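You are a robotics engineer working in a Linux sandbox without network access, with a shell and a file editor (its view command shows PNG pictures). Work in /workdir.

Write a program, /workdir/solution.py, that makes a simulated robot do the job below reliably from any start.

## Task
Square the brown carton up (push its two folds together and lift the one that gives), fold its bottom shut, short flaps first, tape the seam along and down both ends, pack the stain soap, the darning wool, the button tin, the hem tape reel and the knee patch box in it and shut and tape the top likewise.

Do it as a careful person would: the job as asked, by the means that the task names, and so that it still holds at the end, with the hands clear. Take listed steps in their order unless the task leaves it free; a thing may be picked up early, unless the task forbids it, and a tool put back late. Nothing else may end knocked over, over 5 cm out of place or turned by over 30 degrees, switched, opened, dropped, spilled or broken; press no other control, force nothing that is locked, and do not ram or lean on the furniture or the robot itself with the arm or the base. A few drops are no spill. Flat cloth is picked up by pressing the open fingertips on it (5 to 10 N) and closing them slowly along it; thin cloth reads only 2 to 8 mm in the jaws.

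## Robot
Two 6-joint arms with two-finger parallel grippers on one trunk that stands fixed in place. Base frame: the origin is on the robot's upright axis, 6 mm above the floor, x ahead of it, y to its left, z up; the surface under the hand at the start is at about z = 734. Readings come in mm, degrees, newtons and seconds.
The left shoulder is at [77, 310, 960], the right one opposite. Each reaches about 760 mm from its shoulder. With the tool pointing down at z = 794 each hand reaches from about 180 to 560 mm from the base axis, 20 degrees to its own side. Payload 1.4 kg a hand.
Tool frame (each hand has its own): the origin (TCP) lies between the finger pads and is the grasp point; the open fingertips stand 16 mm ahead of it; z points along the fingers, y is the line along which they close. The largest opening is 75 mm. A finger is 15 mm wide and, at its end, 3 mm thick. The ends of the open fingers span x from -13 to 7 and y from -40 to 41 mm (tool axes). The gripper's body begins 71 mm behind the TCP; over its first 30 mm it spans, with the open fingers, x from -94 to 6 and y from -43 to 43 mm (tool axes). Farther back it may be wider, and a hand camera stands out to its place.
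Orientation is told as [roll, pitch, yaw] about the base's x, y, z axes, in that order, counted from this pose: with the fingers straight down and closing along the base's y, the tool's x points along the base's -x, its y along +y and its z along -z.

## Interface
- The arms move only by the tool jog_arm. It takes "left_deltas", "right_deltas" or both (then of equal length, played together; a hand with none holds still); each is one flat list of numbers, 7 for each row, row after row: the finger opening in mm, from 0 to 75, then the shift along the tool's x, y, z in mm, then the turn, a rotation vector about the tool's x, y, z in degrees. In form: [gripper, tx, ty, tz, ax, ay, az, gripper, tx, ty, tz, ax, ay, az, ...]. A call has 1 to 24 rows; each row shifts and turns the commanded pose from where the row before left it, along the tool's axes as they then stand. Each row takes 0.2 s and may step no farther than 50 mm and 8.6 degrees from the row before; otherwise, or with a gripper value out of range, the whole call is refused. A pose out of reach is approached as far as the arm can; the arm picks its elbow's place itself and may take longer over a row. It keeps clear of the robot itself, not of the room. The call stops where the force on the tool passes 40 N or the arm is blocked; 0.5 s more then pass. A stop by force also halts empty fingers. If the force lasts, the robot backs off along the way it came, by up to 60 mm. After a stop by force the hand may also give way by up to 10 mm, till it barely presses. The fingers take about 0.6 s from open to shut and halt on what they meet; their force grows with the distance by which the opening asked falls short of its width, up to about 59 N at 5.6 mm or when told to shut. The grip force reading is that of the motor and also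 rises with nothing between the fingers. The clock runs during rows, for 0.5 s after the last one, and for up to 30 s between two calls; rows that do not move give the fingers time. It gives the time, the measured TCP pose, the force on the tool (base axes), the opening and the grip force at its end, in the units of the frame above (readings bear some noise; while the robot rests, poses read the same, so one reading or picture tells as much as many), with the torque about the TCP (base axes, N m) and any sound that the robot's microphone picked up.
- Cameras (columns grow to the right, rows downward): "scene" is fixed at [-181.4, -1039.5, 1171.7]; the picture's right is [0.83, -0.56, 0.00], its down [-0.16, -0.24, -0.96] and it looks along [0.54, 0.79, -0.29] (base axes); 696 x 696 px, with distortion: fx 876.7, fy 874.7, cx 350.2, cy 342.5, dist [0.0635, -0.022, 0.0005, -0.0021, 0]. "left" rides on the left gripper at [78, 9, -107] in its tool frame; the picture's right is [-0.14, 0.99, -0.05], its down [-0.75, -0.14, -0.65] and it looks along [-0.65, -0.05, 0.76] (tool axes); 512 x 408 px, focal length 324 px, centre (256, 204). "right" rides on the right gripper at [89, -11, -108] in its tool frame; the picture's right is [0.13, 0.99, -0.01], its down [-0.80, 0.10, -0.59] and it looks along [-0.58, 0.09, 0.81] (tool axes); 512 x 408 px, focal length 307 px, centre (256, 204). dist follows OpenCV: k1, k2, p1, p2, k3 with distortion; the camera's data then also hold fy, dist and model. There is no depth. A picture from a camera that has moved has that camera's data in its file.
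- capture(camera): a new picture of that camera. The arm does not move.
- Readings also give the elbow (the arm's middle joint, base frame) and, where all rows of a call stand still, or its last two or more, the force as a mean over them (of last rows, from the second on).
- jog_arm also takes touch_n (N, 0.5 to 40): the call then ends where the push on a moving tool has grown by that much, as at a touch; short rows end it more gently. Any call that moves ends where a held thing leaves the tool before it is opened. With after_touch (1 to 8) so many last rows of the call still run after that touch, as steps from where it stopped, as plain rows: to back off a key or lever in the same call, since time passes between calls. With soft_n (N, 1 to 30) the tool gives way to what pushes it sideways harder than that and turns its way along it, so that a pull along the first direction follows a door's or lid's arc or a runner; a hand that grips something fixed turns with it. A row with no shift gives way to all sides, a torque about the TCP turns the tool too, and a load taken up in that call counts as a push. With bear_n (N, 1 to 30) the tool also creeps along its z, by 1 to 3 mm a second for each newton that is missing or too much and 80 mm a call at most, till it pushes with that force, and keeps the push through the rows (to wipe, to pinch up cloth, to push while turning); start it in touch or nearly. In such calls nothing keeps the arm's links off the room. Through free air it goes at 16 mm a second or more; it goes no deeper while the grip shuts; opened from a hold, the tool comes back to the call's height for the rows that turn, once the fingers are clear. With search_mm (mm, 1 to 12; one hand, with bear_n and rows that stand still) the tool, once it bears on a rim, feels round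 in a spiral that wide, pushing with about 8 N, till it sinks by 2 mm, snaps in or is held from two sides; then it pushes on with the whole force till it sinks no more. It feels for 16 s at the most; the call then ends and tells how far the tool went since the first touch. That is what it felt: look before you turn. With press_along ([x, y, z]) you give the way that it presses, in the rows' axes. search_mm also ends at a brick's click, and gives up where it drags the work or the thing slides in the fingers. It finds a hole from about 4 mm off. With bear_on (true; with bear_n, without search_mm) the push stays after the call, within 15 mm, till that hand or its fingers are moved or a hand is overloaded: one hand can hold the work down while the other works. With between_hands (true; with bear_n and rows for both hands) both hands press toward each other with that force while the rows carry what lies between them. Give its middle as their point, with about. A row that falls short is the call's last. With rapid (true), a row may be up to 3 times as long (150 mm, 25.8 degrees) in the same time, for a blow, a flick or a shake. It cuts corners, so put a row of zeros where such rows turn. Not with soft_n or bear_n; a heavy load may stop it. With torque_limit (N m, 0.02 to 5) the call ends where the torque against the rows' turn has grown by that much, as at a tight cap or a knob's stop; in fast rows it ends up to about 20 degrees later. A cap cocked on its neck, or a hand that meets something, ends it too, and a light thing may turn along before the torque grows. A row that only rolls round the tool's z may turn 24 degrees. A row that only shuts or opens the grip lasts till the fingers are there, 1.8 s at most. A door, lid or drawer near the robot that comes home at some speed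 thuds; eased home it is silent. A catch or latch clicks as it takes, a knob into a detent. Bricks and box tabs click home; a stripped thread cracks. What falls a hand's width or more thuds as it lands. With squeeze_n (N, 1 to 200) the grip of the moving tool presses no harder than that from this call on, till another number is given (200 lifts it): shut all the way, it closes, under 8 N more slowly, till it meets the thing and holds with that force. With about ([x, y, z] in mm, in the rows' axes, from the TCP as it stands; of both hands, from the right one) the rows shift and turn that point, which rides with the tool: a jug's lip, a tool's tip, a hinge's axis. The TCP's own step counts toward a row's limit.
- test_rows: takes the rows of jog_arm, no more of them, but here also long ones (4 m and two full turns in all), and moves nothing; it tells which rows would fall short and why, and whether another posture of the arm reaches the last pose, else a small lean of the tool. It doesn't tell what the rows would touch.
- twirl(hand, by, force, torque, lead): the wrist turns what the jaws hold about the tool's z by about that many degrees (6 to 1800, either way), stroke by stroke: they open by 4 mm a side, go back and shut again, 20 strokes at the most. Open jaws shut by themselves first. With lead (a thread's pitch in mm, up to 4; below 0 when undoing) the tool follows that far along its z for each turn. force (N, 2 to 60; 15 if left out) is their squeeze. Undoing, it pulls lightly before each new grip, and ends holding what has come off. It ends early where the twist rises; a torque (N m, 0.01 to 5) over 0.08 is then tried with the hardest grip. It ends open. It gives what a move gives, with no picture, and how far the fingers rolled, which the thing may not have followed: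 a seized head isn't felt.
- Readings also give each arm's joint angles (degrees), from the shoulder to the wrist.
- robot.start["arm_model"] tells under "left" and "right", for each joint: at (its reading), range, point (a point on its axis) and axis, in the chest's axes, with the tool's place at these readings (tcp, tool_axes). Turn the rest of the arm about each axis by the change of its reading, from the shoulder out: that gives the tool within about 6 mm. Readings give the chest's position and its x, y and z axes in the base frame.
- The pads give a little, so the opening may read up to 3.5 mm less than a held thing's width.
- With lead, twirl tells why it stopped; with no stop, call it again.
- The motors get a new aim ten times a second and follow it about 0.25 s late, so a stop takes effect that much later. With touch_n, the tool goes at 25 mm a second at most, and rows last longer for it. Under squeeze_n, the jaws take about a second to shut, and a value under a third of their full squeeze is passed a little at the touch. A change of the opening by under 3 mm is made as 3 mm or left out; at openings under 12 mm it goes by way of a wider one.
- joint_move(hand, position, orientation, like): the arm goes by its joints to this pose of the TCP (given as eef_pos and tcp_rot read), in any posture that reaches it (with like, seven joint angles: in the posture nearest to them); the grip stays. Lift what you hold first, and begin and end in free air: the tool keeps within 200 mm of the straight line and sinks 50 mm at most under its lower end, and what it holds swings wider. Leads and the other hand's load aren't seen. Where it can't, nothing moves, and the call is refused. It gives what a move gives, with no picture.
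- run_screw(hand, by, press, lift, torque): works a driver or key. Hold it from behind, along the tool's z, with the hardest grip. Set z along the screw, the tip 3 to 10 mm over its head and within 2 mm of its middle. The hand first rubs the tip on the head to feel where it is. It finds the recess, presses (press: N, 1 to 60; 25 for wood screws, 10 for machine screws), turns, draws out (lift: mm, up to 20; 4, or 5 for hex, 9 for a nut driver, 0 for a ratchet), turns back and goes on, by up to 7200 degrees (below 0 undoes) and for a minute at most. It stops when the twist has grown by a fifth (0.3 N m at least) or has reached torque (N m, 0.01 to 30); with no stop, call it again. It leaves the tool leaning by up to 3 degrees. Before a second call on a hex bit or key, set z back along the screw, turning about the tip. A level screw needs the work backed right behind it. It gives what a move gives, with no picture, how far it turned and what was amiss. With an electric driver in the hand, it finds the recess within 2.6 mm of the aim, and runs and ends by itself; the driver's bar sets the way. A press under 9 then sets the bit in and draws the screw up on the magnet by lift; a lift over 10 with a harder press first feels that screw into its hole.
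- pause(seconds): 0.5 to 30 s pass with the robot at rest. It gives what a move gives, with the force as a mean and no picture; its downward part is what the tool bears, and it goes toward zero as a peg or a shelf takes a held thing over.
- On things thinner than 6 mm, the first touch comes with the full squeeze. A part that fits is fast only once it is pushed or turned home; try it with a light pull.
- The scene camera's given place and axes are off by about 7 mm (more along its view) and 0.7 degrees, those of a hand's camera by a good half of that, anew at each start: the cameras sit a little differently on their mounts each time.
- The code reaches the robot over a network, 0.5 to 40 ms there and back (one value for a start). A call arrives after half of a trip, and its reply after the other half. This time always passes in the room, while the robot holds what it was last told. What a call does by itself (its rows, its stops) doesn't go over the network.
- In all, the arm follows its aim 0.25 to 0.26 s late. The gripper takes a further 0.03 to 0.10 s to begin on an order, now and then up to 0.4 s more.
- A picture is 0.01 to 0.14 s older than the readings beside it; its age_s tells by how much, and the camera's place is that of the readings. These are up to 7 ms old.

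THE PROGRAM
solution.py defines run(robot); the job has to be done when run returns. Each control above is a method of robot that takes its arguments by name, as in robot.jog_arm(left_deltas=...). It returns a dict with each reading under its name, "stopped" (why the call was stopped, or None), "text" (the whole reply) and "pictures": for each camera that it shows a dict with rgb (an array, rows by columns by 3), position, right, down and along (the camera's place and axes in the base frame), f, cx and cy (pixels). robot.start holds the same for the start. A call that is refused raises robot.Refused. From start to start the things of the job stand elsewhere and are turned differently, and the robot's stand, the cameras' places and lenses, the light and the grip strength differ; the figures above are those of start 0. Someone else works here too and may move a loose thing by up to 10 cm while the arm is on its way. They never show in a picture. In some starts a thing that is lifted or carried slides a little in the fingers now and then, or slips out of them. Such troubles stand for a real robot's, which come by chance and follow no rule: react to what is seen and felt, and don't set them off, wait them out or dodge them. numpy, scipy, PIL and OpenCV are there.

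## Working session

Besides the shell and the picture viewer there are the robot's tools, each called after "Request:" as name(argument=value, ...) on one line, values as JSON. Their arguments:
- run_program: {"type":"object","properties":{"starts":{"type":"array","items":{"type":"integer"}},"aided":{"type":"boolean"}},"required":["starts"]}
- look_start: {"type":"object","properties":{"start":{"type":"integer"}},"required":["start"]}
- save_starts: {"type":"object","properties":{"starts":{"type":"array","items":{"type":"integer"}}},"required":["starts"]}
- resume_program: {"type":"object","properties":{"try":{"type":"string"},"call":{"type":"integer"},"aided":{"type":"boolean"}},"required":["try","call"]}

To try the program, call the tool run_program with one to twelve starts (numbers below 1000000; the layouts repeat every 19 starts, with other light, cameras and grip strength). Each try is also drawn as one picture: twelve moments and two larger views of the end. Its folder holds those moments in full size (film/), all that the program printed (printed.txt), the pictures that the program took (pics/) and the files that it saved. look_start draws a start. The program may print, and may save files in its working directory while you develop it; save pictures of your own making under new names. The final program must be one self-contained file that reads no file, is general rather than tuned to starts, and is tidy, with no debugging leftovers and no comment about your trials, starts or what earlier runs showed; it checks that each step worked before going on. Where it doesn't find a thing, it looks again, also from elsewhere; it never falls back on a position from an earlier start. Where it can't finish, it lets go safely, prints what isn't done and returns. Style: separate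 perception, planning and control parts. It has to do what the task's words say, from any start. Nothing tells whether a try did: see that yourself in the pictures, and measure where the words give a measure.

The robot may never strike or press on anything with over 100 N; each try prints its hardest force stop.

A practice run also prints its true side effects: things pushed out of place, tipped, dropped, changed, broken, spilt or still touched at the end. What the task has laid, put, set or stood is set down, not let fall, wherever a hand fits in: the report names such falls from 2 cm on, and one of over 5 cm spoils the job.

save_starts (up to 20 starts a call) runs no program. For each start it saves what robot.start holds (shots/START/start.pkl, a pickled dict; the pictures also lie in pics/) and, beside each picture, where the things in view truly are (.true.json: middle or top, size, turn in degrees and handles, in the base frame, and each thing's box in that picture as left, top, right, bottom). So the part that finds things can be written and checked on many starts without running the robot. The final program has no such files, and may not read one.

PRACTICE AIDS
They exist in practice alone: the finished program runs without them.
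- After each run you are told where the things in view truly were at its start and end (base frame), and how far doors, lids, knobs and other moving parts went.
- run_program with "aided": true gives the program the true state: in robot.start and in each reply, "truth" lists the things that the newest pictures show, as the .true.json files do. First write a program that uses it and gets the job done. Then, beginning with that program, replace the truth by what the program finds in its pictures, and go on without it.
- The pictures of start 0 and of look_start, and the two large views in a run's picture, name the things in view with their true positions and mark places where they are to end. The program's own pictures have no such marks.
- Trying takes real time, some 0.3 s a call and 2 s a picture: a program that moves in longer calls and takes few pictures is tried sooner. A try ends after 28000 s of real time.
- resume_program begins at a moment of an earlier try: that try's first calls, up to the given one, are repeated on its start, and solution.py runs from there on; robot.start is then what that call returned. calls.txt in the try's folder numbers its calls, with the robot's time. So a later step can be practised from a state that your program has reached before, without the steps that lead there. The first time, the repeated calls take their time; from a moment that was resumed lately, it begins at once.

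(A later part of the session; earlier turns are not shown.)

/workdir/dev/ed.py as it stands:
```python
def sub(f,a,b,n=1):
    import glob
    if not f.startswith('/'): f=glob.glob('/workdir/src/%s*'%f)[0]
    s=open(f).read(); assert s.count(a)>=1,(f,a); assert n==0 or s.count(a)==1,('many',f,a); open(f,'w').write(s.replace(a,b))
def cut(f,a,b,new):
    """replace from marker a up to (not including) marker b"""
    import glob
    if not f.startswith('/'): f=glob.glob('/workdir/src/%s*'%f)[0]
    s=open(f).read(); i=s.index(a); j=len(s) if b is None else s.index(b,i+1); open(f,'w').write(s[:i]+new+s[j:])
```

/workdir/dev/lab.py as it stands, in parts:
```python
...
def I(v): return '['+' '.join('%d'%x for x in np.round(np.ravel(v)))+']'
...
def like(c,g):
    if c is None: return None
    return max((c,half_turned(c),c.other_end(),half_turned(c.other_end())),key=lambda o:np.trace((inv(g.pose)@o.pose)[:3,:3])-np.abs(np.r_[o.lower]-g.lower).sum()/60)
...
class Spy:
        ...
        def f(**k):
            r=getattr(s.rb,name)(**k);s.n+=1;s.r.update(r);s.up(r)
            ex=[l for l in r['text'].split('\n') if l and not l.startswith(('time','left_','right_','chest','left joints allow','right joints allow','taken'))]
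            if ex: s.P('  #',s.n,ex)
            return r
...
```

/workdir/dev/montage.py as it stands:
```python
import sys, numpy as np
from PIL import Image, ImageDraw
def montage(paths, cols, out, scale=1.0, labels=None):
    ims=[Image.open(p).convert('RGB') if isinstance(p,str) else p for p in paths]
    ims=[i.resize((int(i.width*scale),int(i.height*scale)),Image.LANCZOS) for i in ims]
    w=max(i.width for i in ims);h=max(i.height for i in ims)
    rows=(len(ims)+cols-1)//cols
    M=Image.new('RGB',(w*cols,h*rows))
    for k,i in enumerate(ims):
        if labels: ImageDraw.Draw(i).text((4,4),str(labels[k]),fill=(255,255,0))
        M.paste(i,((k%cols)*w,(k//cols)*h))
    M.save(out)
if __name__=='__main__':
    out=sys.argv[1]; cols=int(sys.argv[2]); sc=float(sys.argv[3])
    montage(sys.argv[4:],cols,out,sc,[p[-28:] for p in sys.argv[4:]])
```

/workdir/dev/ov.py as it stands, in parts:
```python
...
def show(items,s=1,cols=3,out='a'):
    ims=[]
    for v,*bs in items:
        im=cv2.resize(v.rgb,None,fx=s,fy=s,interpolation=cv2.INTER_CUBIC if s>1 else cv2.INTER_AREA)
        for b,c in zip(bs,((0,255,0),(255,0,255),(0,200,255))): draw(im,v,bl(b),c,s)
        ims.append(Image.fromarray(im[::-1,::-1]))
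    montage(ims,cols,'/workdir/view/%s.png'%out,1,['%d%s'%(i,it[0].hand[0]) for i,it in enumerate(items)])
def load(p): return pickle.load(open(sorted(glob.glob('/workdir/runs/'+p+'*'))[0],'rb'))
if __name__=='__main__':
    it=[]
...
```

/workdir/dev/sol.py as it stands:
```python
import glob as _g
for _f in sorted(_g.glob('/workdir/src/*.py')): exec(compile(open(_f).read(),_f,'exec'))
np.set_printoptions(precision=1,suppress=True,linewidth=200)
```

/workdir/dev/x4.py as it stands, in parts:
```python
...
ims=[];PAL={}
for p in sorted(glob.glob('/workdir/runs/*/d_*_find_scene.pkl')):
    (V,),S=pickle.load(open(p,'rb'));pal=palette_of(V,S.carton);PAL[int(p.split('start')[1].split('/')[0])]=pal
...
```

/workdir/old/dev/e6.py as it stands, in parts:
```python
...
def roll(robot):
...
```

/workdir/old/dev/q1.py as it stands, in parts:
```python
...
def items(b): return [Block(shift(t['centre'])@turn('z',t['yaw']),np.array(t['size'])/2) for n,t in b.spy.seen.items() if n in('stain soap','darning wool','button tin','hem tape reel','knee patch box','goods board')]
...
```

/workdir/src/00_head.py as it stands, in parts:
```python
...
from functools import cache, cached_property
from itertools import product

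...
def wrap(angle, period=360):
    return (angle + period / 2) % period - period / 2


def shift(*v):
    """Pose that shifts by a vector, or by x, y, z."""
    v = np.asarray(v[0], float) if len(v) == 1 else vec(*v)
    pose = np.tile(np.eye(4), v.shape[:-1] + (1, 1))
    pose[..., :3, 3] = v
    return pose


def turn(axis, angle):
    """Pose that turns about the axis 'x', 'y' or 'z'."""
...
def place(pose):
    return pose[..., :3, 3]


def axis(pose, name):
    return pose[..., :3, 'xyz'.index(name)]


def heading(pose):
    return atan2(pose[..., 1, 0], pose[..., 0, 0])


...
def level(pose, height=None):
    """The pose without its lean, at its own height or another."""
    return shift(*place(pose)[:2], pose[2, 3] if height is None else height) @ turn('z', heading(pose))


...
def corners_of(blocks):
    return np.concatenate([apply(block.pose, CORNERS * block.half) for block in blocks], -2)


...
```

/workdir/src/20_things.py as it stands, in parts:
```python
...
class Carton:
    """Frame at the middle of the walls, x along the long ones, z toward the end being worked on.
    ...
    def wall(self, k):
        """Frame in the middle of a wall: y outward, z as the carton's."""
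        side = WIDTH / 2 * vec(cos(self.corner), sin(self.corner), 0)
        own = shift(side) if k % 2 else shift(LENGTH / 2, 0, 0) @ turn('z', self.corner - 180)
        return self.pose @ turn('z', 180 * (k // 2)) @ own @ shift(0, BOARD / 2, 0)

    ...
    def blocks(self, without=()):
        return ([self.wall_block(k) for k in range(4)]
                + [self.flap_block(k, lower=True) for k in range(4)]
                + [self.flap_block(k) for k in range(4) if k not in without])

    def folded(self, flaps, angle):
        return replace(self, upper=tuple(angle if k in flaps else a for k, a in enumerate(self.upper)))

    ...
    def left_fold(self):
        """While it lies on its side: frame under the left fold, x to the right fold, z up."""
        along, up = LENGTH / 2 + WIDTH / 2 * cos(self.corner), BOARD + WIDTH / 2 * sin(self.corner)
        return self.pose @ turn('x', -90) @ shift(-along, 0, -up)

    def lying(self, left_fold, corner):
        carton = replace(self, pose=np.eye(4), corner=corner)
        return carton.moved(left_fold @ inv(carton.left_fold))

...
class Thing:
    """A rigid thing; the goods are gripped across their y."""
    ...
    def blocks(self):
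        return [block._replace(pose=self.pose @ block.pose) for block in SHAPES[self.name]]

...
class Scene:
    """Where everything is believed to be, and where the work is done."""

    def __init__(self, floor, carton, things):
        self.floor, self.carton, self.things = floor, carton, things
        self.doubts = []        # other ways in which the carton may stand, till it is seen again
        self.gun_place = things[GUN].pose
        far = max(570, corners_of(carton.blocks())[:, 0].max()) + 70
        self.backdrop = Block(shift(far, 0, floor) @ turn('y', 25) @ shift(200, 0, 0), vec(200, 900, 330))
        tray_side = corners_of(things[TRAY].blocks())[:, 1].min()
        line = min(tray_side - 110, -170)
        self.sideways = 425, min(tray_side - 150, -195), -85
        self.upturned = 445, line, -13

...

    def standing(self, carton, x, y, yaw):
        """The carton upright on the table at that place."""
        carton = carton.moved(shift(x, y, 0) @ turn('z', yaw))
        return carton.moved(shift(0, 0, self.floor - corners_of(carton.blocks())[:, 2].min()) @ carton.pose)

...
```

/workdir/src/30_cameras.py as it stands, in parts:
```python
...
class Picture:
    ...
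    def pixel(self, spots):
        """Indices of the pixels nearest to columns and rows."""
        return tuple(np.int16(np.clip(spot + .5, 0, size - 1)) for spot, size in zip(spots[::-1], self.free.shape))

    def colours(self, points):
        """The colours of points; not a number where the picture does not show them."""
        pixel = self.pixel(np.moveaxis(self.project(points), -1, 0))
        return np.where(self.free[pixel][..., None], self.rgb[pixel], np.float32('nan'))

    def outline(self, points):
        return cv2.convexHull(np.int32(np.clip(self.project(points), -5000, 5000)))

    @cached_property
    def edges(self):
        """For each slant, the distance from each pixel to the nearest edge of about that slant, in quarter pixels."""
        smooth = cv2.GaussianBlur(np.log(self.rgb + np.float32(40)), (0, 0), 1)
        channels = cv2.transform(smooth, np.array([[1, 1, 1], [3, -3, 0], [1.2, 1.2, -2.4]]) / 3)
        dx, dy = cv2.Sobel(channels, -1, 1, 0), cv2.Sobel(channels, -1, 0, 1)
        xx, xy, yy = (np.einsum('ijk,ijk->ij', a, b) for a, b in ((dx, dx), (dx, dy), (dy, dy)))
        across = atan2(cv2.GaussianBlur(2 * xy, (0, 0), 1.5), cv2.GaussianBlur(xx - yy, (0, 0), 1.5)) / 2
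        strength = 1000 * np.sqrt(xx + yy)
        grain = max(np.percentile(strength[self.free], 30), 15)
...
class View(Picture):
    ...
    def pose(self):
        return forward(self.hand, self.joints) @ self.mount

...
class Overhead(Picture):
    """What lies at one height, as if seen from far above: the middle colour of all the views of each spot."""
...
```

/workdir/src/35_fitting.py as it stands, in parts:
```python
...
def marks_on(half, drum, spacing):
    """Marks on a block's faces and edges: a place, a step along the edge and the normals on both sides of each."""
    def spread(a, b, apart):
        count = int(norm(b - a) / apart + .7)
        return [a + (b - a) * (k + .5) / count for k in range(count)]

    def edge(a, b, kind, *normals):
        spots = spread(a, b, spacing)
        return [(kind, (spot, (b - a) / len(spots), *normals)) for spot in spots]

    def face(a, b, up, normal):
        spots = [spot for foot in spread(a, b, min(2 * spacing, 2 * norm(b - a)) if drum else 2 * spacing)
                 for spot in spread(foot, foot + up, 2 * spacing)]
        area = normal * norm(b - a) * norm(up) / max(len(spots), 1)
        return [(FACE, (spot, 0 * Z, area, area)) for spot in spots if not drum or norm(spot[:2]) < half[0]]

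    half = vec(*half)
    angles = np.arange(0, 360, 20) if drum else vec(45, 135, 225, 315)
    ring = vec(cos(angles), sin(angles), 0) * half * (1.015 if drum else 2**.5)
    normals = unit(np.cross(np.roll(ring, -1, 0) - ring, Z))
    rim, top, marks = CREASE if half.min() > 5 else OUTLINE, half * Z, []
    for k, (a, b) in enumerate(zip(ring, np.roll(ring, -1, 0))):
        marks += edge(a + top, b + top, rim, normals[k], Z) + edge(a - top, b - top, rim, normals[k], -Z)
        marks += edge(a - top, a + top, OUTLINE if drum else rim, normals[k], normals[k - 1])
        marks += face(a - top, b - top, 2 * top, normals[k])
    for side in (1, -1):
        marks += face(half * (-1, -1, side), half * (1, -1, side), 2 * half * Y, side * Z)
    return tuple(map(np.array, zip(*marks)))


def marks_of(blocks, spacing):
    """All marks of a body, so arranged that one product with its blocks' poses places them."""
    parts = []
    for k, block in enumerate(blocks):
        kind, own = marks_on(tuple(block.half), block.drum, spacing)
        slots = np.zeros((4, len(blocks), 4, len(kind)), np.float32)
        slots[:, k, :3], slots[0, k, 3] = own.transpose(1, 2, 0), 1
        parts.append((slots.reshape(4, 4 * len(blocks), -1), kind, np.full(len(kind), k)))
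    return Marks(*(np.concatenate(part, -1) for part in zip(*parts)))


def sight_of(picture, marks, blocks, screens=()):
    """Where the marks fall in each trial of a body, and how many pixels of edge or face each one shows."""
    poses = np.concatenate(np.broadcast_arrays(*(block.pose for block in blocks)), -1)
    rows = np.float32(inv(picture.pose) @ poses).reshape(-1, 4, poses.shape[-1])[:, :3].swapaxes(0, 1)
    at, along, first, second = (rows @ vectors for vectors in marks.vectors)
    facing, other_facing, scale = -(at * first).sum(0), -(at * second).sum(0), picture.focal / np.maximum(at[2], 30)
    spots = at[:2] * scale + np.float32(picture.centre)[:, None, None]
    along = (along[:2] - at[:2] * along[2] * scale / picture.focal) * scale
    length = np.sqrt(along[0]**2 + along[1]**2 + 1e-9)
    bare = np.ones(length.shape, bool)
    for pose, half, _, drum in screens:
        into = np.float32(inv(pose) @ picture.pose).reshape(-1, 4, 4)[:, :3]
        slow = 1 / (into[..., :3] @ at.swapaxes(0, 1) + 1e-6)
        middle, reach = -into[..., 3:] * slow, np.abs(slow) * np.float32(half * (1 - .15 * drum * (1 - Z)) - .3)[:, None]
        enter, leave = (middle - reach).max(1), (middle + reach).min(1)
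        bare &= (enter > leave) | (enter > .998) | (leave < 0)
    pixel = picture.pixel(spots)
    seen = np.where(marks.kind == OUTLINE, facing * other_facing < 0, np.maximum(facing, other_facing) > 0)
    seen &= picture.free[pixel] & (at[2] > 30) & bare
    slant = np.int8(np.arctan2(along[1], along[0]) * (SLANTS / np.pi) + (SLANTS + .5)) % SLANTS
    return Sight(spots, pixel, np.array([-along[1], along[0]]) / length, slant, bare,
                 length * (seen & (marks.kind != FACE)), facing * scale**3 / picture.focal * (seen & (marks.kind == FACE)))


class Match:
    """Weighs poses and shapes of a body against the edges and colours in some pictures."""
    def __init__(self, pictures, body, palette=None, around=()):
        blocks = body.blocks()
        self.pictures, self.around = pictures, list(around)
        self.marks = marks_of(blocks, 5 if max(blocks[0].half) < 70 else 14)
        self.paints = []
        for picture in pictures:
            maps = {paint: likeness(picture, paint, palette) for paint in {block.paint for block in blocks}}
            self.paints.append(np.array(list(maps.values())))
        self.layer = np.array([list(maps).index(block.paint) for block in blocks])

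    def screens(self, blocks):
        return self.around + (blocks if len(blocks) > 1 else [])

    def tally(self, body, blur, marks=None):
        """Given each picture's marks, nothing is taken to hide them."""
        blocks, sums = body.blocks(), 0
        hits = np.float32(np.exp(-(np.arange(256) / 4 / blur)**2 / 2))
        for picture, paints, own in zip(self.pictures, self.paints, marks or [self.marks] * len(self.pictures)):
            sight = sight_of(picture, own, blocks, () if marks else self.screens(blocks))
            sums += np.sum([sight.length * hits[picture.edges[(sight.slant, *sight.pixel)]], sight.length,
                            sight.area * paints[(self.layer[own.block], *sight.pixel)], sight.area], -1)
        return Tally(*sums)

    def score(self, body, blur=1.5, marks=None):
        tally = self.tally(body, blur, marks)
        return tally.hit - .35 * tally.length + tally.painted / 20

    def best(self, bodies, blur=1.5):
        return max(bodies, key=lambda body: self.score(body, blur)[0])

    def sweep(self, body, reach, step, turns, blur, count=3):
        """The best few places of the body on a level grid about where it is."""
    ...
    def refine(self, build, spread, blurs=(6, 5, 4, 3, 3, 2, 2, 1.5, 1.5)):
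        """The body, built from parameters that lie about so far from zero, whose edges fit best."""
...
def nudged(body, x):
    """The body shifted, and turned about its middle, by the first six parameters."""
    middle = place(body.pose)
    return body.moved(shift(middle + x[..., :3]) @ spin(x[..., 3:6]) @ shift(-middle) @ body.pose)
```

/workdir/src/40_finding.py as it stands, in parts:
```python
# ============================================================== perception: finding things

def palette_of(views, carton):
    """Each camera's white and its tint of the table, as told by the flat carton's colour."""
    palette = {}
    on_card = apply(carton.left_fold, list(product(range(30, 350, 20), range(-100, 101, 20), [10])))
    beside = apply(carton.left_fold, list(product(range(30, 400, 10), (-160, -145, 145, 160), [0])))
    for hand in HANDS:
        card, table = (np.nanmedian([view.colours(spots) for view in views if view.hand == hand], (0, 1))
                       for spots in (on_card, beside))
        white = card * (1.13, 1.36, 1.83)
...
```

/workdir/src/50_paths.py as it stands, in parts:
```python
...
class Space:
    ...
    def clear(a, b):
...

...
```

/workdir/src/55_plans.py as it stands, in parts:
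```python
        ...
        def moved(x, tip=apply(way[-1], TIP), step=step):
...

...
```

View /workdir/view/a.png

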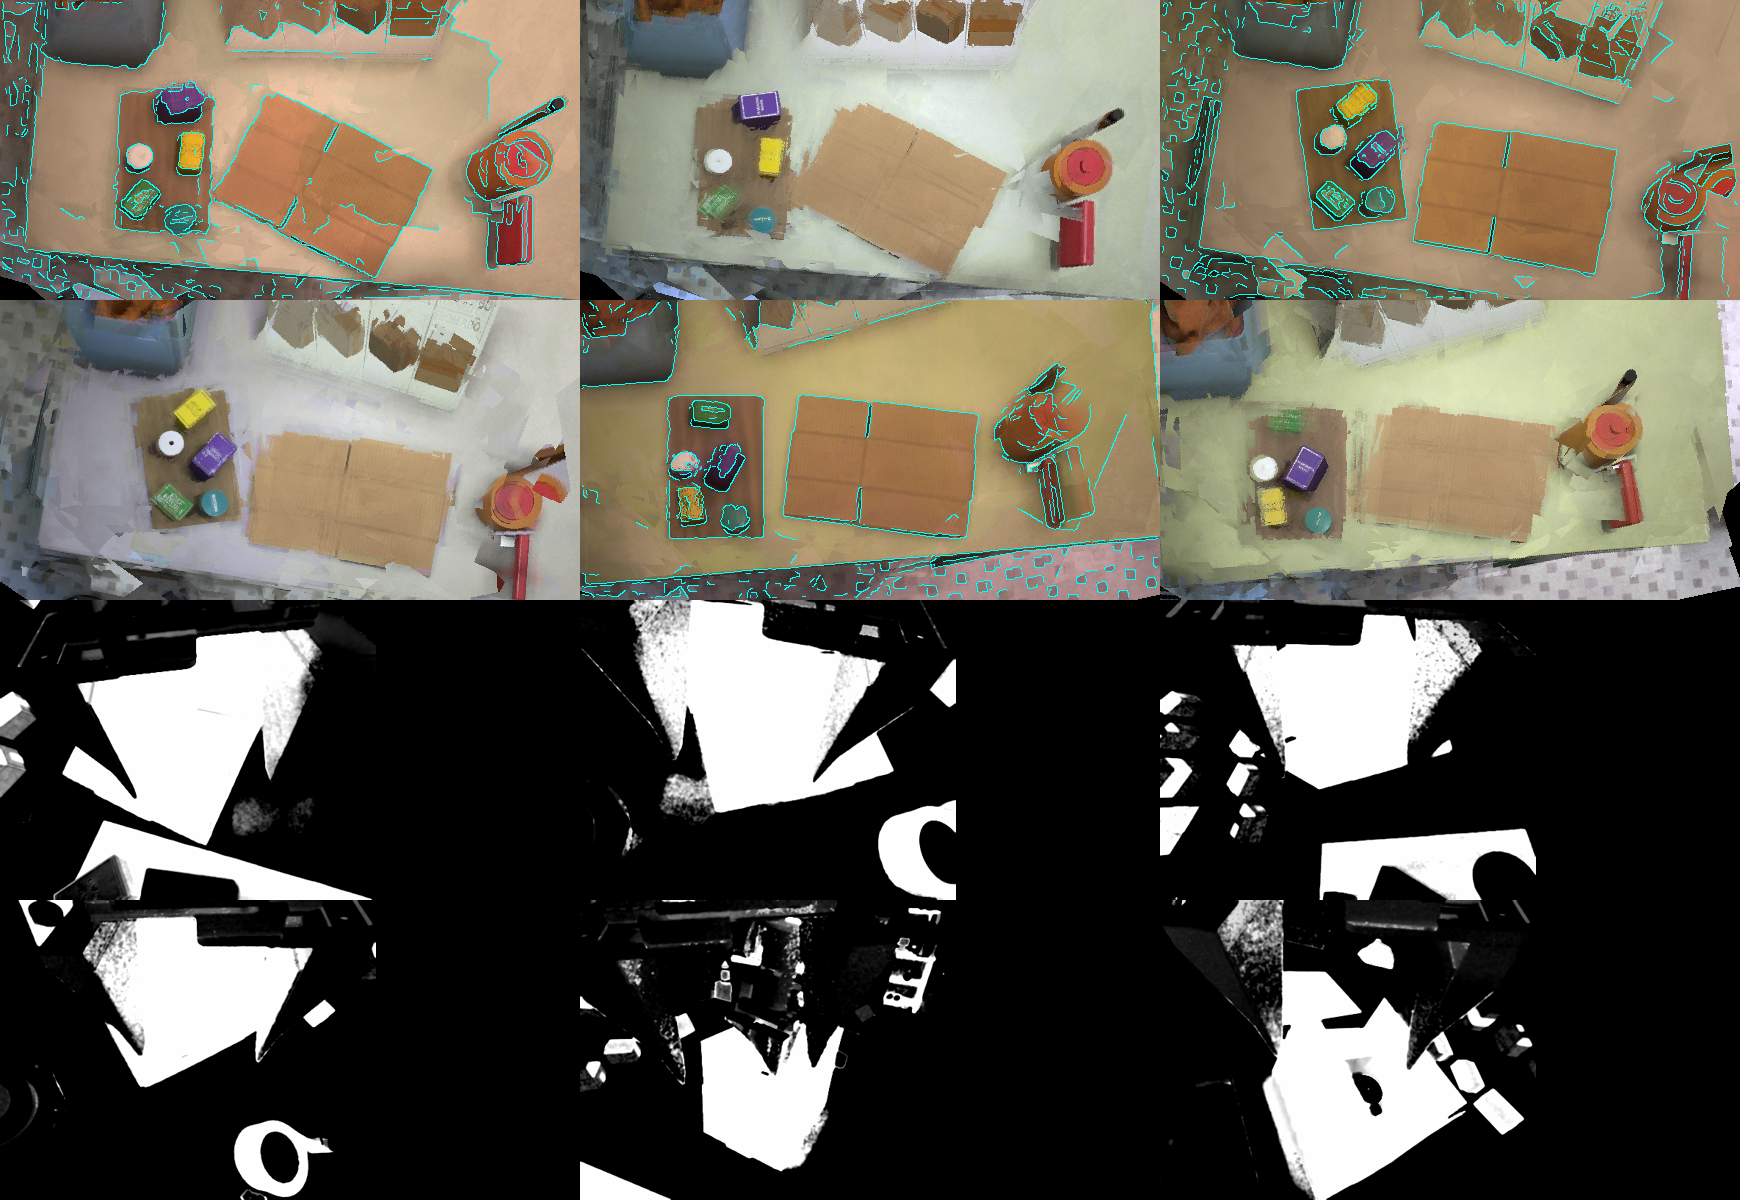

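```bash
cd /workdir && cat >> src/40_finding.py <<'E'


def turns_of(thing):
    if thing.name == GUN:
        return range(-40, 41, 8)
    return [0] if SHAPES[thing.name][0].drum else range(-90, 90, 4 if thing.name == TRAY else 10)


def find_scene(views):
    """Find each thing roughly in an overhead picture, then exactly in the views; None if one is missing."""
    def find(body, height, reach, turns, palette=None, rise=3):
        peaks = Match([Overhead(views, height, palette)], body, palette).sweep(body, reach, 10, turns, 3)
        match = Match(views, body, palette)
        found = match.best([match.refine(partial(nudged, peak), (20, 20, rise, .5, .5, 8)) for peak in peaks])
        return found if match.confirms(found) else None

    flat = Carton(np.eye(4)).lying(shift(470, 25, TABLE_AT_MOST - 20) @ turn('z', -90), 2)
    carton = find(flat, flat.pose[2, 3], (150, 250), range(-44, 45, 4), rise=15)
    if not carton:
        return None
    floor, palette = carton.pose[2, 3] - flat.pose[2, 3] + flat.left_fold[2, 3], palette_of(views, carton)
    tray, gun = Thing(TRAY, shift(460, 130, floor + 3)), Thing(GUN, shift(460, -530, floor + 29))
    things = {TRAY: find(tray, floor + 6, (120, 200), turns_of(tray), palette),
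              GUN: find(gun, floor + 50, 160, turns_of(gun), palette)}
    for name in GOODS if things[TRAY] else ():
        half = SHAPES[name][0].half[2]
        thing = Thing(name, level(things[TRAY].pose) @ shift(0, 0, 3 + half))
        things[name] = find(thing, thing.pose[2, 3] + half, (160, 130), turns_of(thing), palette)
    return Scene(floor, carton, things, palette) if all(things.values()) else None


def set_down(carton, floor):
    """The carton on the table, on the side that is nearest to facing it."""
    sides = [axis(carton.pose, 'z'), axis(carton.wall(0), 'y'), axis(carton.wall(1), 'y')]
    up = max((side * np.sign(side[2]) for side in sides), key=lambda side: side[2])
    carton = nudged(carton, np.r_[0 * Z, np.degrees(np.cross(up, Z))])
    return carton.moved(shift(0, 0, floor - corners_of(carton.blocks())[:, 2].min()) @ carton.pose)


def sheared(carton, corner):
    return carton.lying(carton.left_fold, corner) if carton.pose[2, 1] > .9 else replace(carton, corner=corner)


def fit_carton(match, guess):
    """Search the carton's place, the angle of its walls and of each flap by turns, then refine them together."""
    def scan(build, values, blur):
        return build(values[match.score(build(values), blur).argmax()])

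    def reshaped(carton, blur):
        if carton.pose[2, 1] > .9:
            return scan(partial(sheared, carton), np.arange(2., 105, 2), blur)
        for k in LONG + SHORT if carton.pose[2, 2] > .9 else ():
            angles = np.arange(-12., 96 if k in LONG else 115, 3)
            scores = match.score(carton.folded([k], angles), blur) - np.minimum(np.abs(angles - guess.upper[k]), 15)
            carton = carton.folded([k], angles[scores.argmax()])
        return carton

    def refined(carton, blurs):
        def build(x):
            return replace(nudged(sheared(carton, carton.corner + x[..., 6]), x), upper=tuple((carton.upper + x[..., 7:]).T))
        return match.refine(build, [20, 20, 2, .4, .4, 8, 5] + [4 if carton.pose[2, 2] > .9 else 1] * 4, blurs)

    peaks = match.sweep(guess, 130, 16, range(-32, 33, 8), 6, 2)
    carton = match.best([refined(reshaped(peak, 4), (7, 6, 5, 4, 3, 3)) for peak in [guess] + peaks])
    return refined(reshaped(carton, 2), (3, 2, 2, 1.5, 1.5))


def find_carton(views, scene, guesses):
    match = Match(views, guesses[0], scene.palette, scene.screens())
    carton = match.best([fit_carton(match, set_down(guess, scene.floor)) for guess in guesses])
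    return carton if match.confirms(carton) else None


def find_thing(views, scene, guess):
    match = Match(views, guess, scene.palette, scene.screens(guess.name) + scene.carton.blocks())
    guess = guess.moved(level(guess.pose))
    peaks = match.sweep(guess, 125, 10 if guess.name == GUN else 7, turns_of(guess), 4)
    thing = match.best([match.refine(partial(nudged, peak), (10, 10, 3, .4, .4, 8)) for peak in [guess] + peaks])
    return thing if match.confirms(thing) else None
E
cat > dev/x5.py <<'E'
from ed import *
sub('00','cached_property\n','cached_property, partial\n')
sub('20','''floor, carton, things):
        self.floor, self.carton, self.things = floor, carton, things''','''floor, carton, things, palette=None):
        self.floor, self.carton, self.things, self.palette = floor, carton, things, palette''')
sub('20','''    def standing(''','''    def screens(self, without=None):
        """The things' solid parts, which may hide others from a camera."""
        return [block for name, thing in self.things.items() for block in thing.blocks()
                if block.paint and name not in (without, TRAY)]

    def standing(''')
sub('35','''    def best(''','''    def confirms(self, body):
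        hit, length, painted, area = np.ravel(self.tally(body, 1.5))
        return hit > .4 * length + 20 and painted >= -.1 * area

    def best(''')
sub('35','''    return Marks(*(np.concatenate(part, -1) for part in zip(*parts)))''','''    return Marks(*(np.concatenate(part, -1) for part in zip(*compress(parts, (block.paint for block in blocks)))))''')
sub('00','import product','import compress, product')
E
dev/py dev/x5.py; grep -n "TABLE_AT_MOST =" src/*.py
cat > dev/t1.py <<'E'
"""offline test of finders: dev/py dev/t1.py PATTERN"""
from ov import *
import sol
def pal_for(p):
    k=p.split('start')[1].split('/')[0];f='/tmp/pal%s.pkl'%k
    if not os.path.exists(f):
        (V,),S=load('*start%s/d_*_find_scene'%k);pickle.dump(palette_of(V,S.carton),open(f,'wb'))
    return pickle.load(open(f,'rb'))
def get(p):
    if not p.startswith('/'): p=sorted(glob.glob('/workdir/runs/'+p+'*'))[0]
    a,t=pickle.load(open(p,'rb'))
    for v in a[0]: [v.__dict__.pop(k,0) for k in('edges','free')]
    if len(a)>1 and not getattr(a[1],'palette',0): a[1].palette=pal_for(p)
    return a,t
Q=[];oc=Match.confirms
def conf(s,b):
    h,l,p,a=np.ravel(s.tally(b,1.5));ok=oc(s,b);Q.append((b,'%d%%/%d c%d%s'%(100*h/(l+1),l,100*p/(a+1),'' if ok else ' REJ')));return ok
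Match.confirms=conf
def diff(f,t):
    if isinstance(f,Carton):
        t=like(t,f);return '%s y%.0f sq%.0f%+.0f u%s%s'%(I(place(f.pose)-place(t.pose)),wrap(heading(f.pose)-heading(t.pose)),t.corner,f.corner-t.corner,I(t.upper),I(np.r_[f.upper]-t.upper))
    return f.name.split()[-1]+I(place(f.pose)-place(t.pose))+('' if SHAPES[f.name][0].drum else 'y%.0f'%wrap(heading(f.pose)-heading(t.pose),180))
if __name__=='__main__':
  for pat in sys.argv[1:]:
    for p in sorted(glob.glob('/workdir/runs/'+pat+'*')):
        a,t=get(p);name=p.split('/')[-1][7:-4];Q.clear();t0=time.process_time();r=getattr(sol,name)(*a);tag='%s/%s %.1fs'%(p.split('/')[3].replace('_start',':'),p.split('/')[4][3:6],time.process_time()-t0)
        if name=='find_scene': print(tag,'; '.join(diff(b,t.carton if isinstance(b,Carton) else t.things[b.name]).split(' sq')[0]+' '+q for b,q in Q))
        elif isinstance(r,(bool,np.bool_)): print(tag,r,t,end='; ')
        else: print(tag,*(diff(b,t)+' '+q for b,q in Q[-1:]))
E
(dev/py dev/t1.py '*/d_*find_scene' > /tmp/o1 2>&1 & dev/py dev/t1.py '05[039]*/d_*find_carton' > /tmp/o2 2>&1; wait); cat /tmp/o1 /tmp/o2
```

```text
src/55_plans.py:4:TABLE_AT_MOST = 770
049:0/062 3.4s [-170 -42 -5] y-1 28%/19575 c0 REJ
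049:1/060 3.4s [-67 32 -6] y0 25%/18884 c0 REJ
049:2/062 3.3s [-118 360 -6] y29 16%/22578 c0 REJ
050:3/059 3.2s [-95 7 -2] y0 28%/18599 c0 REJ
050:4/060 3.3s [-182 39 1] y-1 28%/20883 c0 REJ
050:5/060 3.6s [-140 -150 -3] y12 18%/15219 c0 REJ
050:7/060 3.4s [-176 -5 -4] y-0 32%/19162 c0 REJ
050:3/094 0.9s [-19 -6 1] y-1 sq18-0 u[1 0 0 0][-1 0 -1 0] 55%/2356 c99
050:3/125 0.8s [-19 -7 0] y-1 sq12+1 u[1 0 0 0][0 0 0 0] 61%/2541 c99
050:3/141 0.9s [-19 -8 1] y-1 sq8+1 u[1 0 0 0][0 0 0 0] 60%/2258 c99
050:3/158 1.0s [-20 -7 2] y-1 sq3+1 u[0 0 0 0][0 0 0 0] 60%/1897 c99
050:4/095 1.0s [-7 10 1] y1 sq14-0 u[1 -1 0 0][0 0 -1 -1] 61%/2495 c99
050:4/123 1.0s [-2 9 -1] y1 sq87-0 u[1 -1 0 0][0 0 0 -1] 64%/1881 c99
050:4/140 1.2s [-3 7 -3] y1 sq85+0 u[1 0 0 1][4 0 1 -1] 60%/1982 c99
050:4/151 1.3s [-15 4 3] y-2 sq84+6 u[18 -1 0 1][-13 -9 -1 83] 54%/1787 c97
050:4/165 1.4s [-11 1 12] y1 sq83-2 u[18 -2 0 1][73 92 -3 -4] 47%/1881 c94
050:5/094 0.9s [-8 1 -2] y-0 sq16-1 u[1 0 0 0][0 0 -1 0] 55%/2294 c99
050:5/123 0.9s [-8 0 -5] y1 sq84-0 u[1 0 0 0][0 -1 0 -1] 57%/1757 c99
050:5/139 1.2s [-5 0 -6] y-0 sq84+1 u[1 1 0 0][2 -4 1 0] 49%/2319 c99
050:5/152 1.4s [-8 0 -5] y0 sq84-0 u[24 -2 0 0][11 4 2 3] 50%/2271 c97
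050:7/093 0.9s [1 0 -2] y0 sq15-1 u[1 -1 0 0][0 1 0 0] 60%/2875 c99
050:7/122 0.9s [3 0 -3] y1 sq85-1 u[1 -1 0 0][0 0 0 -1] 59%/1917 c99
050:7/140 1.2s [3 -1 -5] y-0 sq85+1 u[1 1 0 0][4 2 0 -1] 58%/2240 c99
050:7/170 1.5s [3 0 -4] y0 sq87+0 u[75 -2 0 0][-2 -1 3 0] 61%/2261 c99
050:7/201 1.5s [4 0 -4] y-0 sq87+0 u[75 -1 75 -1][-2 2 -2 -2] 64%/2104 c99
050:7/216 1.5s [40 -2 20] y-80 sq87+1 u[74 -1 76 0][-66 94 -77 34] 33%/2035 c98 REJ
050:7/225 0.4s [3 0 -3] y-3 sq87+0 u[74 -1 76 0][-1 0 1 0] 68%/1773 c99
050:7/233 0.4s [3 0 -4] y-2 sq87-0 u[74 -1 76 0][0 -1 1 0] 64%/1785 c99
050:7/241 0.4s [3 0 -3] y-3 sq87+0 u[74 -1 76 0][-1 0 1 -1] 70%/1798 c99
053:7/214 1.4s [2 0 -4] y0 sq87+1 u[81 -1 97 0][-2 -1 -1 -1] 63%/1954 c99
053:7/227 1.5s [3 0 -5] y1 sq87+1 u[93 -1 90 0][-2 -1 -2 92] 67%/1861 c99
053:7/240 1.4s [3 1 -6] y0 sq87+0 u[92 -1 90 -2][-66 -1 -2 1] 64%/1887 c99
053:7/267 1.4s [3 0 -2] y0 sq87-1 u[90 41 90 46][1 1 2 1] 69%/1395 c97
053:7/342 0.8s [-1 0 0] y0 sq88-3 u[90 90 90 90][-5 -32 -4 1] 56%/1434 c99
059:7/374 1.1s [1 0 -5] y0 sq88+0 u[90 90 90 90][1 0 0 0] 66%/3404 c99
059:7/387 1.4s [2 0 -5] y0 sq92+1 u[0 -2 0 1][0 -2 2 0] 62%/3696 c99
059:7/577 0.8s [2 -1 -6] y0 sq92+1 u[-1 -1 -1 -2][1 -2 0 -1] 61%/3734 c98
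059:7/602 1.4s [2 1 -6] y1 sq92+0 u[79 -1 -1 -2][-2 -1 2 -1] 58%/3399 c89
059:7/627 1.5s [1 1 -5] y0 sq92+0 u[79 -1 79 -1][-2 0 -1 0] 65%/3289 c96
059:7/638 1.5s [0 1 -5] y0 sq92+0 u[79 -1 88 -1][-3 0 -3 -1] 65%/3206 c97
059:7/652 1.4s [1 2 -6] y0 sq92+1 u[88 -1 88 -1][-2 0 -2 -2] 66%/3167 c97
059:7/665 1.4s [1 0 -6] y0 sq92-0 u[88 0 88 -1][-75 -1 -1 -1] 73%/3110 c95
059:7/691 1.4s [1 0 -5] y0 sq92-0 u[88 41 88 43][-35 1 -1 -1] 71%/2947 c91
059:7/761 0.8s [3 1 -5] y0 sq92-0 u[90 90 90 90][-6 -33 -7 -2] 58%/2744 c99
```

```bash
cd /workdir && cat > dev/x4.py <<'E'
from t1 import *
it=[]
for p,k,A in(('053_start7/d_0227',3,(0,92)),('059_start7/d_0665',0,(87,13)),('053_start7/d_0240',0,(90,26)),('050_start4/d_0151',3,(0,83))):
    a,t=get(p);m=Match(a[0],t,a[1].palette,a[1].screens());c=m.refine(partial(nudged,t),(20,20,2,.4,.4,8))
    for ang in A:
        print(p,ang,[I(Match([v],t,a[1].palette).tally(c.folded([k],ang),2)) for v in a[0]])
    for v in a[0]:
        s=sight_of(v,m.marks,c.blocks(),c.blocks());im=v.rgb.copy();d=v.edges[(s.slant,*s.pixel)][0]
        im[v.edges.min(0)==0]=(0,160,255)
        for i in np.flatnonzero(s.length[0]): cv2.circle(im,(int(s.pixel[1][0,i]),int(s.pixel[0][0,i])),1,(0,255,0) if d[i]<8 else (255,0,0),-1)
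        it.append((replace(v,rgb=im),))
show(it[:4]+it[6:],1.1,3)
E
dev/py dev/x4.py
```

```text
053_start7/d_0227 0 ['[711 984 17666 17681]', '[639 1019 25716 25716]']
053_start7/d_0227 92 ['[610 913 17936 17951]', '[615 891 26701 26701]']
059_start7/d_0665 87 ['[990 1319 24723 24780]', '[1257 1598 31969 35453]']
059_start7/d_0665 13 ['[1005 1391 24643 24700]', '[1392 1777 31646 35130]']
053_start7/d_0240 90 ['[521 844 21810 21810]', '[688 991 23648 23744]']
053_start7/d_0240 26 ['[545 901 21926 21926]', '[711 1034 24321 24418]']
050_start4/d_0151 0 ['[642 782 21007 21271]', '[535 1136 28228 28357]']
050_start4/d_0151 83 ['[618 783 20919 21182]', '[390 1012 28289 28418]']
```

View /workdir/view/a.png

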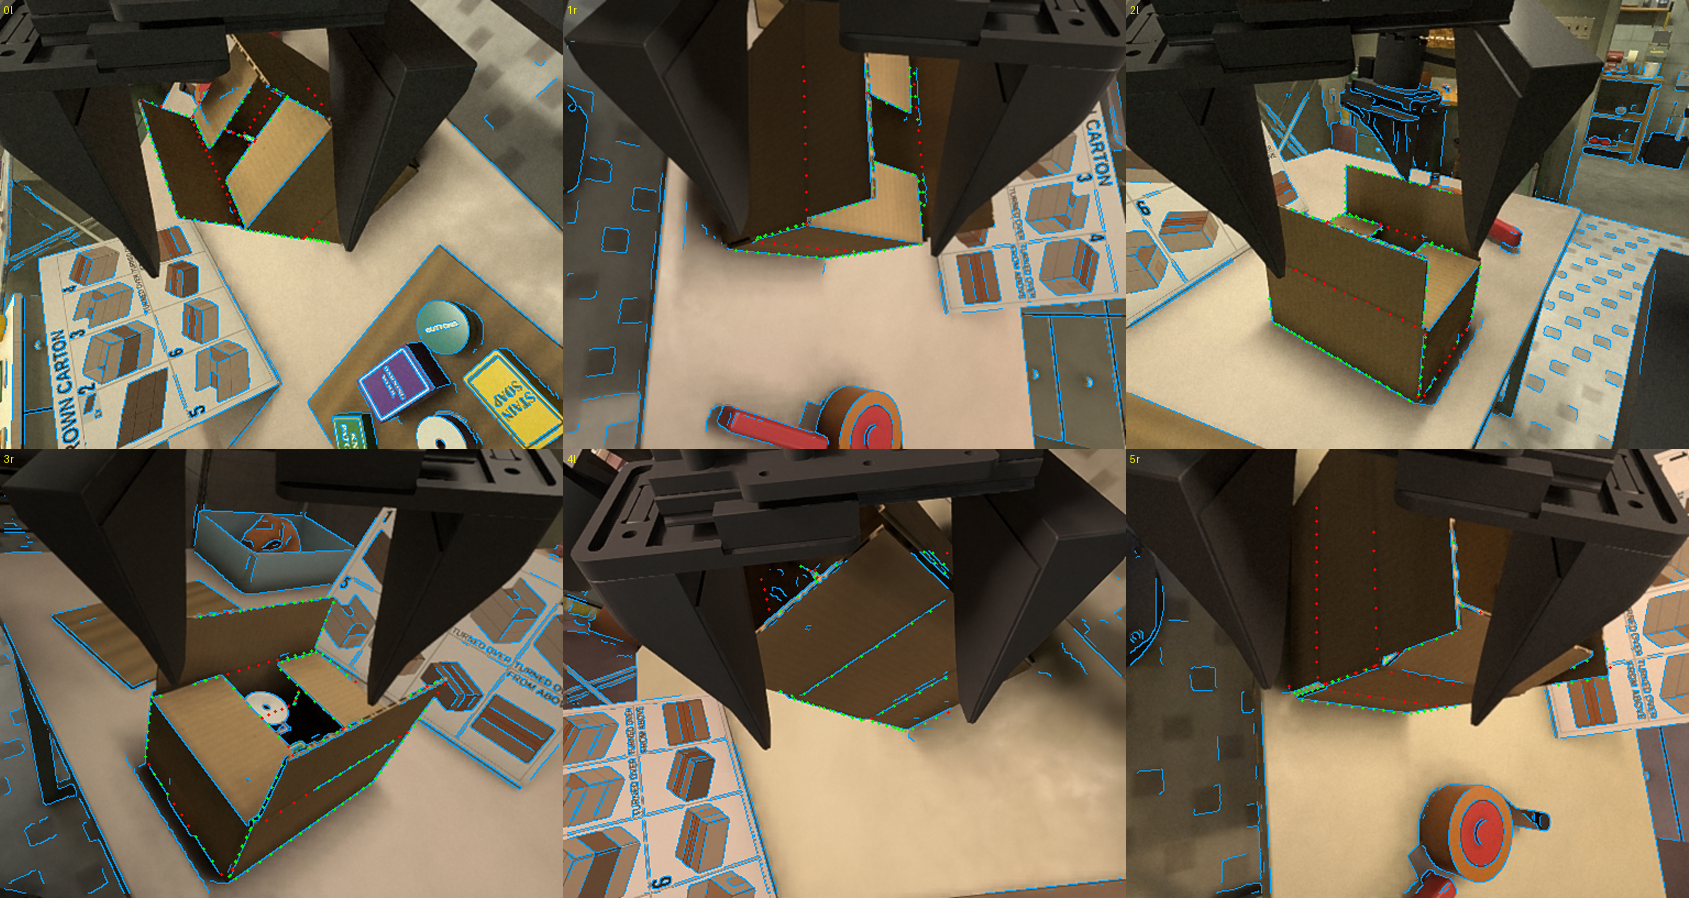

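```bash
cd /workdir && cat > dev/x5.py <<'E'
from ed import *
sub('35','''    def edge(a, b, kind, *normals):
        spots = spread(a, b, spacing)
        return [(kind, (spot, (b - a) / len(spots), *normals)) for spot in spots]''','''    def edge(a, b, kind, *normals, share=1):
        spots = spread(a, b, spacing)
        return [(kind, (spot, share * (b - a) / len(spots), *normals)) for spot in spots]''')
cut('35','    rim, top, marks =','        marks += face(a - top','''    board, top, marks = half.min() < 5, half * Z, []
    for k, (a, b) in enumerate(zip(ring, np.roll(ring, -1, 0))):
        marks += edge(a + top, b + top, OUTLINE if board else CREASE, normals[k], Z)
        marks += edge(a - top, b - top, CREASE, normals[k], -Z)
        marks += edge(a - top, a + top, OUTLINE if drum or board else CREASE, normals[k], normals[k - 1],
                      share=.6 if board else 1)
''')
cut('35','    for pose, half, _, drum in screens:','    pixel = picture','''    for k, (pose, half, _, drum) in enumerate([] if around is None else blocks + around):
        into = np.float32(inv(pose) @ picture.pose).reshape(-1, 4, 4)[:, :3]
        slow = 1 / (into[..., :3] @ at.swapaxes(0, 1) + 1e-6)
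        middle, reach = -into[..., 3:] * slow, np.abs(slow) * np.float32(half * (1 - .2 * drum * (1 - Z)) + .5)[:, None]
        enter, leave = (middle - reach).max(1), (middle + reach).min(1)
        bare &= (enter > np.minimum(leave, 1)) | (leave < 0) | (marks.block == k)
''')
sub('35','marks, blocks, screens=()):','marks, blocks, around=None):')
sub('35','''each one shows."""''','''each one shows.

    Blocks hide marks only if those around the body are given.
    """''')
cut('35','    def screens(','    def tally','')
sub('35','() if marks else self.screens(blocks)','None if marks else self.around')
sub('35','self.screens(blocks)','self.around',0)
sub('35','''        return tally.hit - .35 * tally.length + tally.painted / 20''','''        return tally.hit - .35 * tally.length + (tally.painted - (0 if marks else self.common) * tally.area) / 20''')
sub('35','''        self.paints = []
''','''        self.common = .8 * (blocks[0].paint == 'card')     # much else is brown, too
        self.paints = []
''')
sub('35','''            bare = np.flatnonzero(sight_of(picture, self.marks, blocks, self.around).bare)
            kept = np.random.default_rng(0).permutation(bare)[:200]''','''            bare = sight_of(picture, self.marks, blocks, self.around).bare[0]
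            turned = sight_of(picture, self.marks, body.moved(body.pose).blocks())
            kept = np.random.default_rng(0).permutation(np.flatnonzero(bare))[:300]'''.replace("            turned = sight_of(picture, self.marks, body.moved(body.pose).blocks())\n",""))
sub('40','- np.minimum(np.abs(angles - guess.upper[k]), 15)','- 2 * np.minimum(np.abs(angles - guess.upper[k]), 25)')
E
dev/py dev/x5.py; sed -i 's/c.blocks(),c.blocks())/c.blocks(),[])/' dev/x4.py
(dev/py dev/t1.py '*/d_*find_scene' > /tmp/o1 2>&1 & dev/py dev/t1.py '05[039]*/d_*find_carton' > /tmp/o2 2>&1; wait); cat /tmp/o1; tail -n +5 /tmp/o2
```

```text
049:0/062 3.7s [63 -194 -3] y1 34%/7277 c0 REJ
049:1/060 14.5s [-68 -133 -2] y-1 44%/5561 c0; tray[7 -3 -6]y-0 83%/8092 c30; gun[-4 3 -7]y-9 69%/3635 c49; soap[6 -3 -7]y-0 84%/4134 c90; wool[8 -4 -9]y-1 78%/4558 c44; tin[6 -2 -4] 80%/2285 c49; reel[8 -4 -6] 83%/3274 c8; box[8 -3 -5]y-1 80%/3585 c83
049:2/062 7.6s [-9 -1 0] y0 89%/9112 c0; tray[9 -144 8]y62 26%/7770 c49 REJ; gun[-8 1 -1]y1 66%/5928 c52
050:3/059 14.6s [-18 -7 1] y-1 84%/8362 c0; tray[-12 -8 -1]y-1 89%/7677 c16; gun[-25 -5 0]y-0 77%/2488 c30; soap[-11 -10 -3]y-1 76%/3117 c96; wool[-13 -8 -2]y-1 78%/3562 c19; tin[-12 -6 -2] 79%/2386 c51; reel[-11 -8 -1] 80%/2579 c6; box[-12 -6 0]y-1 71%/3519 c61
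050:4/060 14.8s [-8 9 1] y1 90%/9782 c0; tray[25 -254 2]y88 45%/7512 c99; gun[-8 13 0]y-6 56%/6572 c53; soap[-232 -374 4]y48 20%/2416 c-99 REJ; wool[-132 -343 -1]y82 17%/2738 c-99 REJ; tin[300 -246 2] 7%/1385 c-99 REJ; reel[-145 -432 1] 7%/1696 c40 REJ; box[-64 -452 4]y-90 20%/2279 c-99 REJ
050:5/060 7.9s [-9 1 -7] y-0 87%/9360 c0; tray[-21 -204 -2]y82 19%/8386 c69 REJ; gun[-9 3 -10]y2 68%/5230 c71
050:7/060 7.6s [0 1 -3] y0 91%/9583 c0; tray[-12 -193 -3]y81 21%/8592 c52 REJ; gun[1 2 -7]y1 71%/6378 c91
050:4/095 1.0s [-7 10 1] y1 sq14+1 u[1 -1 0 0][0 0 0 -1] 84%/1243 c99
050:4/123 1.1s [-4 7 -1] y1 sq87-1 u[1 -1 0 0][0 -1 0 0] 89%/621 c99
050:4/140 1.3s [-3 8 -3] y2 sq85-0 u[1 0 0 1][1 0 76 -1] 87%/808 c99
050:4/151 1.4s [-9 10 0] y2 sq84-1 u[18 -1 0 1][2 -3 5 2] 74%/747 c97
050:4/165 1.4s [-2 -18 -5] y1 sq83+9 u[18 -2 0 1][63 3 -6 5] 41%/836 c90 REJ
050:5/094 0.9s [-8 2 -3] y-0 sq16-1 u[1 0 0 0][0 1 -1 0] 76%/1016 c99
050:5/123 1.0s [-9 1 -3] y1 sq84-0 u[1 0 0 0][0 -1 0 -1] 88%/540 c99
050:5/139 1.3s [-5 0 -3] y-1 sq84+1 u[1 1 0 0][1 -7 -1 -1] 79%/793 c98
050:5/152 1.5s [-7 -2 -4] y-1 sq84+1 u[24 -2 0 0][18 2 0 0] 71%/1067 c97
050:7/093 0.9s [1 0 -2] y0 sq15-1 u[1 -1 0 0][-1 1 0 0] 84%/1469 c99
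050:7/122 0.9s [3 1 -3] y1 sq85-0 u[1 -1 0 0][0 0 0 -1] 82%/741 c99
050:7/140 1.2s [4 0 -3] y0 sq85+0 u[1 1 0 0][2 5 1 -2] 86%/867 c99
050:7/170 1.5s [3 0 -3] y-1 sq87+1 u[75 -2 0 0][-2 -1 1 -2] 89%/1106 c99
050:7/201 1.3s [3 0 -4] y-0 sq87+0 u[75 -1 75 -1][-1 1 -2 -1] 89%/1196 c99
050:7/216 1.4s [35 -11 14] y-81 sq87-6 u[74 -1 76 0][-12 34 -15 -4] 38%/1070 c99 REJ
050:7/225 0.4s [2 0 -2] y-4 sq87+0 u[74 -1 76 0][-1 -1 0 0] 88%/1107 c99
050:7/233 0.4s [3 0 -2] y-4 sq87+0 u[74 -1 76 0][-2 -1 0 0] 88%/1115 c99
050:7/241 0.4s [3 0 -2] y-5 sq87+0 u[74 -1 76 0][-2 0 1 0] 90%/1125 c99
053:7/214 1.7s [2 0 -5] y-0 sq87+1 u[81 -1 97 0][-3 -2 -2 0] 91%/1122 c99
053:7/227 1.5s [3 1 -5] y0 sq87+0 u[93 -1 90 0][-2 -1 -2 0] 93%/1150 c99
053:7/240 1.5s [2 1 -4] y0 sq87+0 u[92 -1 90 -2][-2 -2 -1 0] 89%/952 c99
053:7/267 1.6s [2 1 -3] y0 sq87-0 u[90 41 90 46][0 1 1 1] 77%/1190 c97
053:7/342 0.8s [4 1 -4] y1 sq88+1 u[90 90 90 90][0 2 0 -20] 71%/1199 c98
059:7/374 1.1s [1 0 -5] y0 sq88+1 u[90 90 90 90][0 0 0 0] 85%/1889 c99
059:7/387 1.5s [2 1 -4] y0 sq92+0 u[0 -2 0 1][2 -2 0 2] 74%/1861 c99
059:7/577 0.7s [2 0 -6] y-0 sq92+1 u[-1 -1 -1 -2][1 -2 0 0] 79%/1893 c98
059:7/602 1.6s [2 2 -5] y0 sq92-0 u[79 -1 -1 -2][-1 -2 0 1] 75%/1938 c88
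059:7/627 1.6s [1 2 -4] y0 sq92+0 u[79 -1 79 -1][-2 -1 -1 0] 77%/2050 c96
059:7/638 1.4s [0 1 -4] y0 sq92+0 u[79 -1 88 -1][-2 -1 -1 0] 78%/2077 c97
059:7/652 1.5s [1 2 -5] y0 sq92+0 u[88 -1 88 -1][-2 -1 -2 -1] 79%/2020 c97
059:7/665 1.6s [0 1 -6] y0 sq92-0 u[88 0 88 -1][-2 -3 -1 0] 85%/1867 c95
059:7/691 1.6s [1 0 -5] y0 sq92-0 u[88 41 88 43][-1 1 -1 -1] 76%/2124 c94
059:7/761 0.8s [1 1 -6] y0 sq92-0 u[90 90 90 90][0 -13 0 -20] 69%/2032 c98
```

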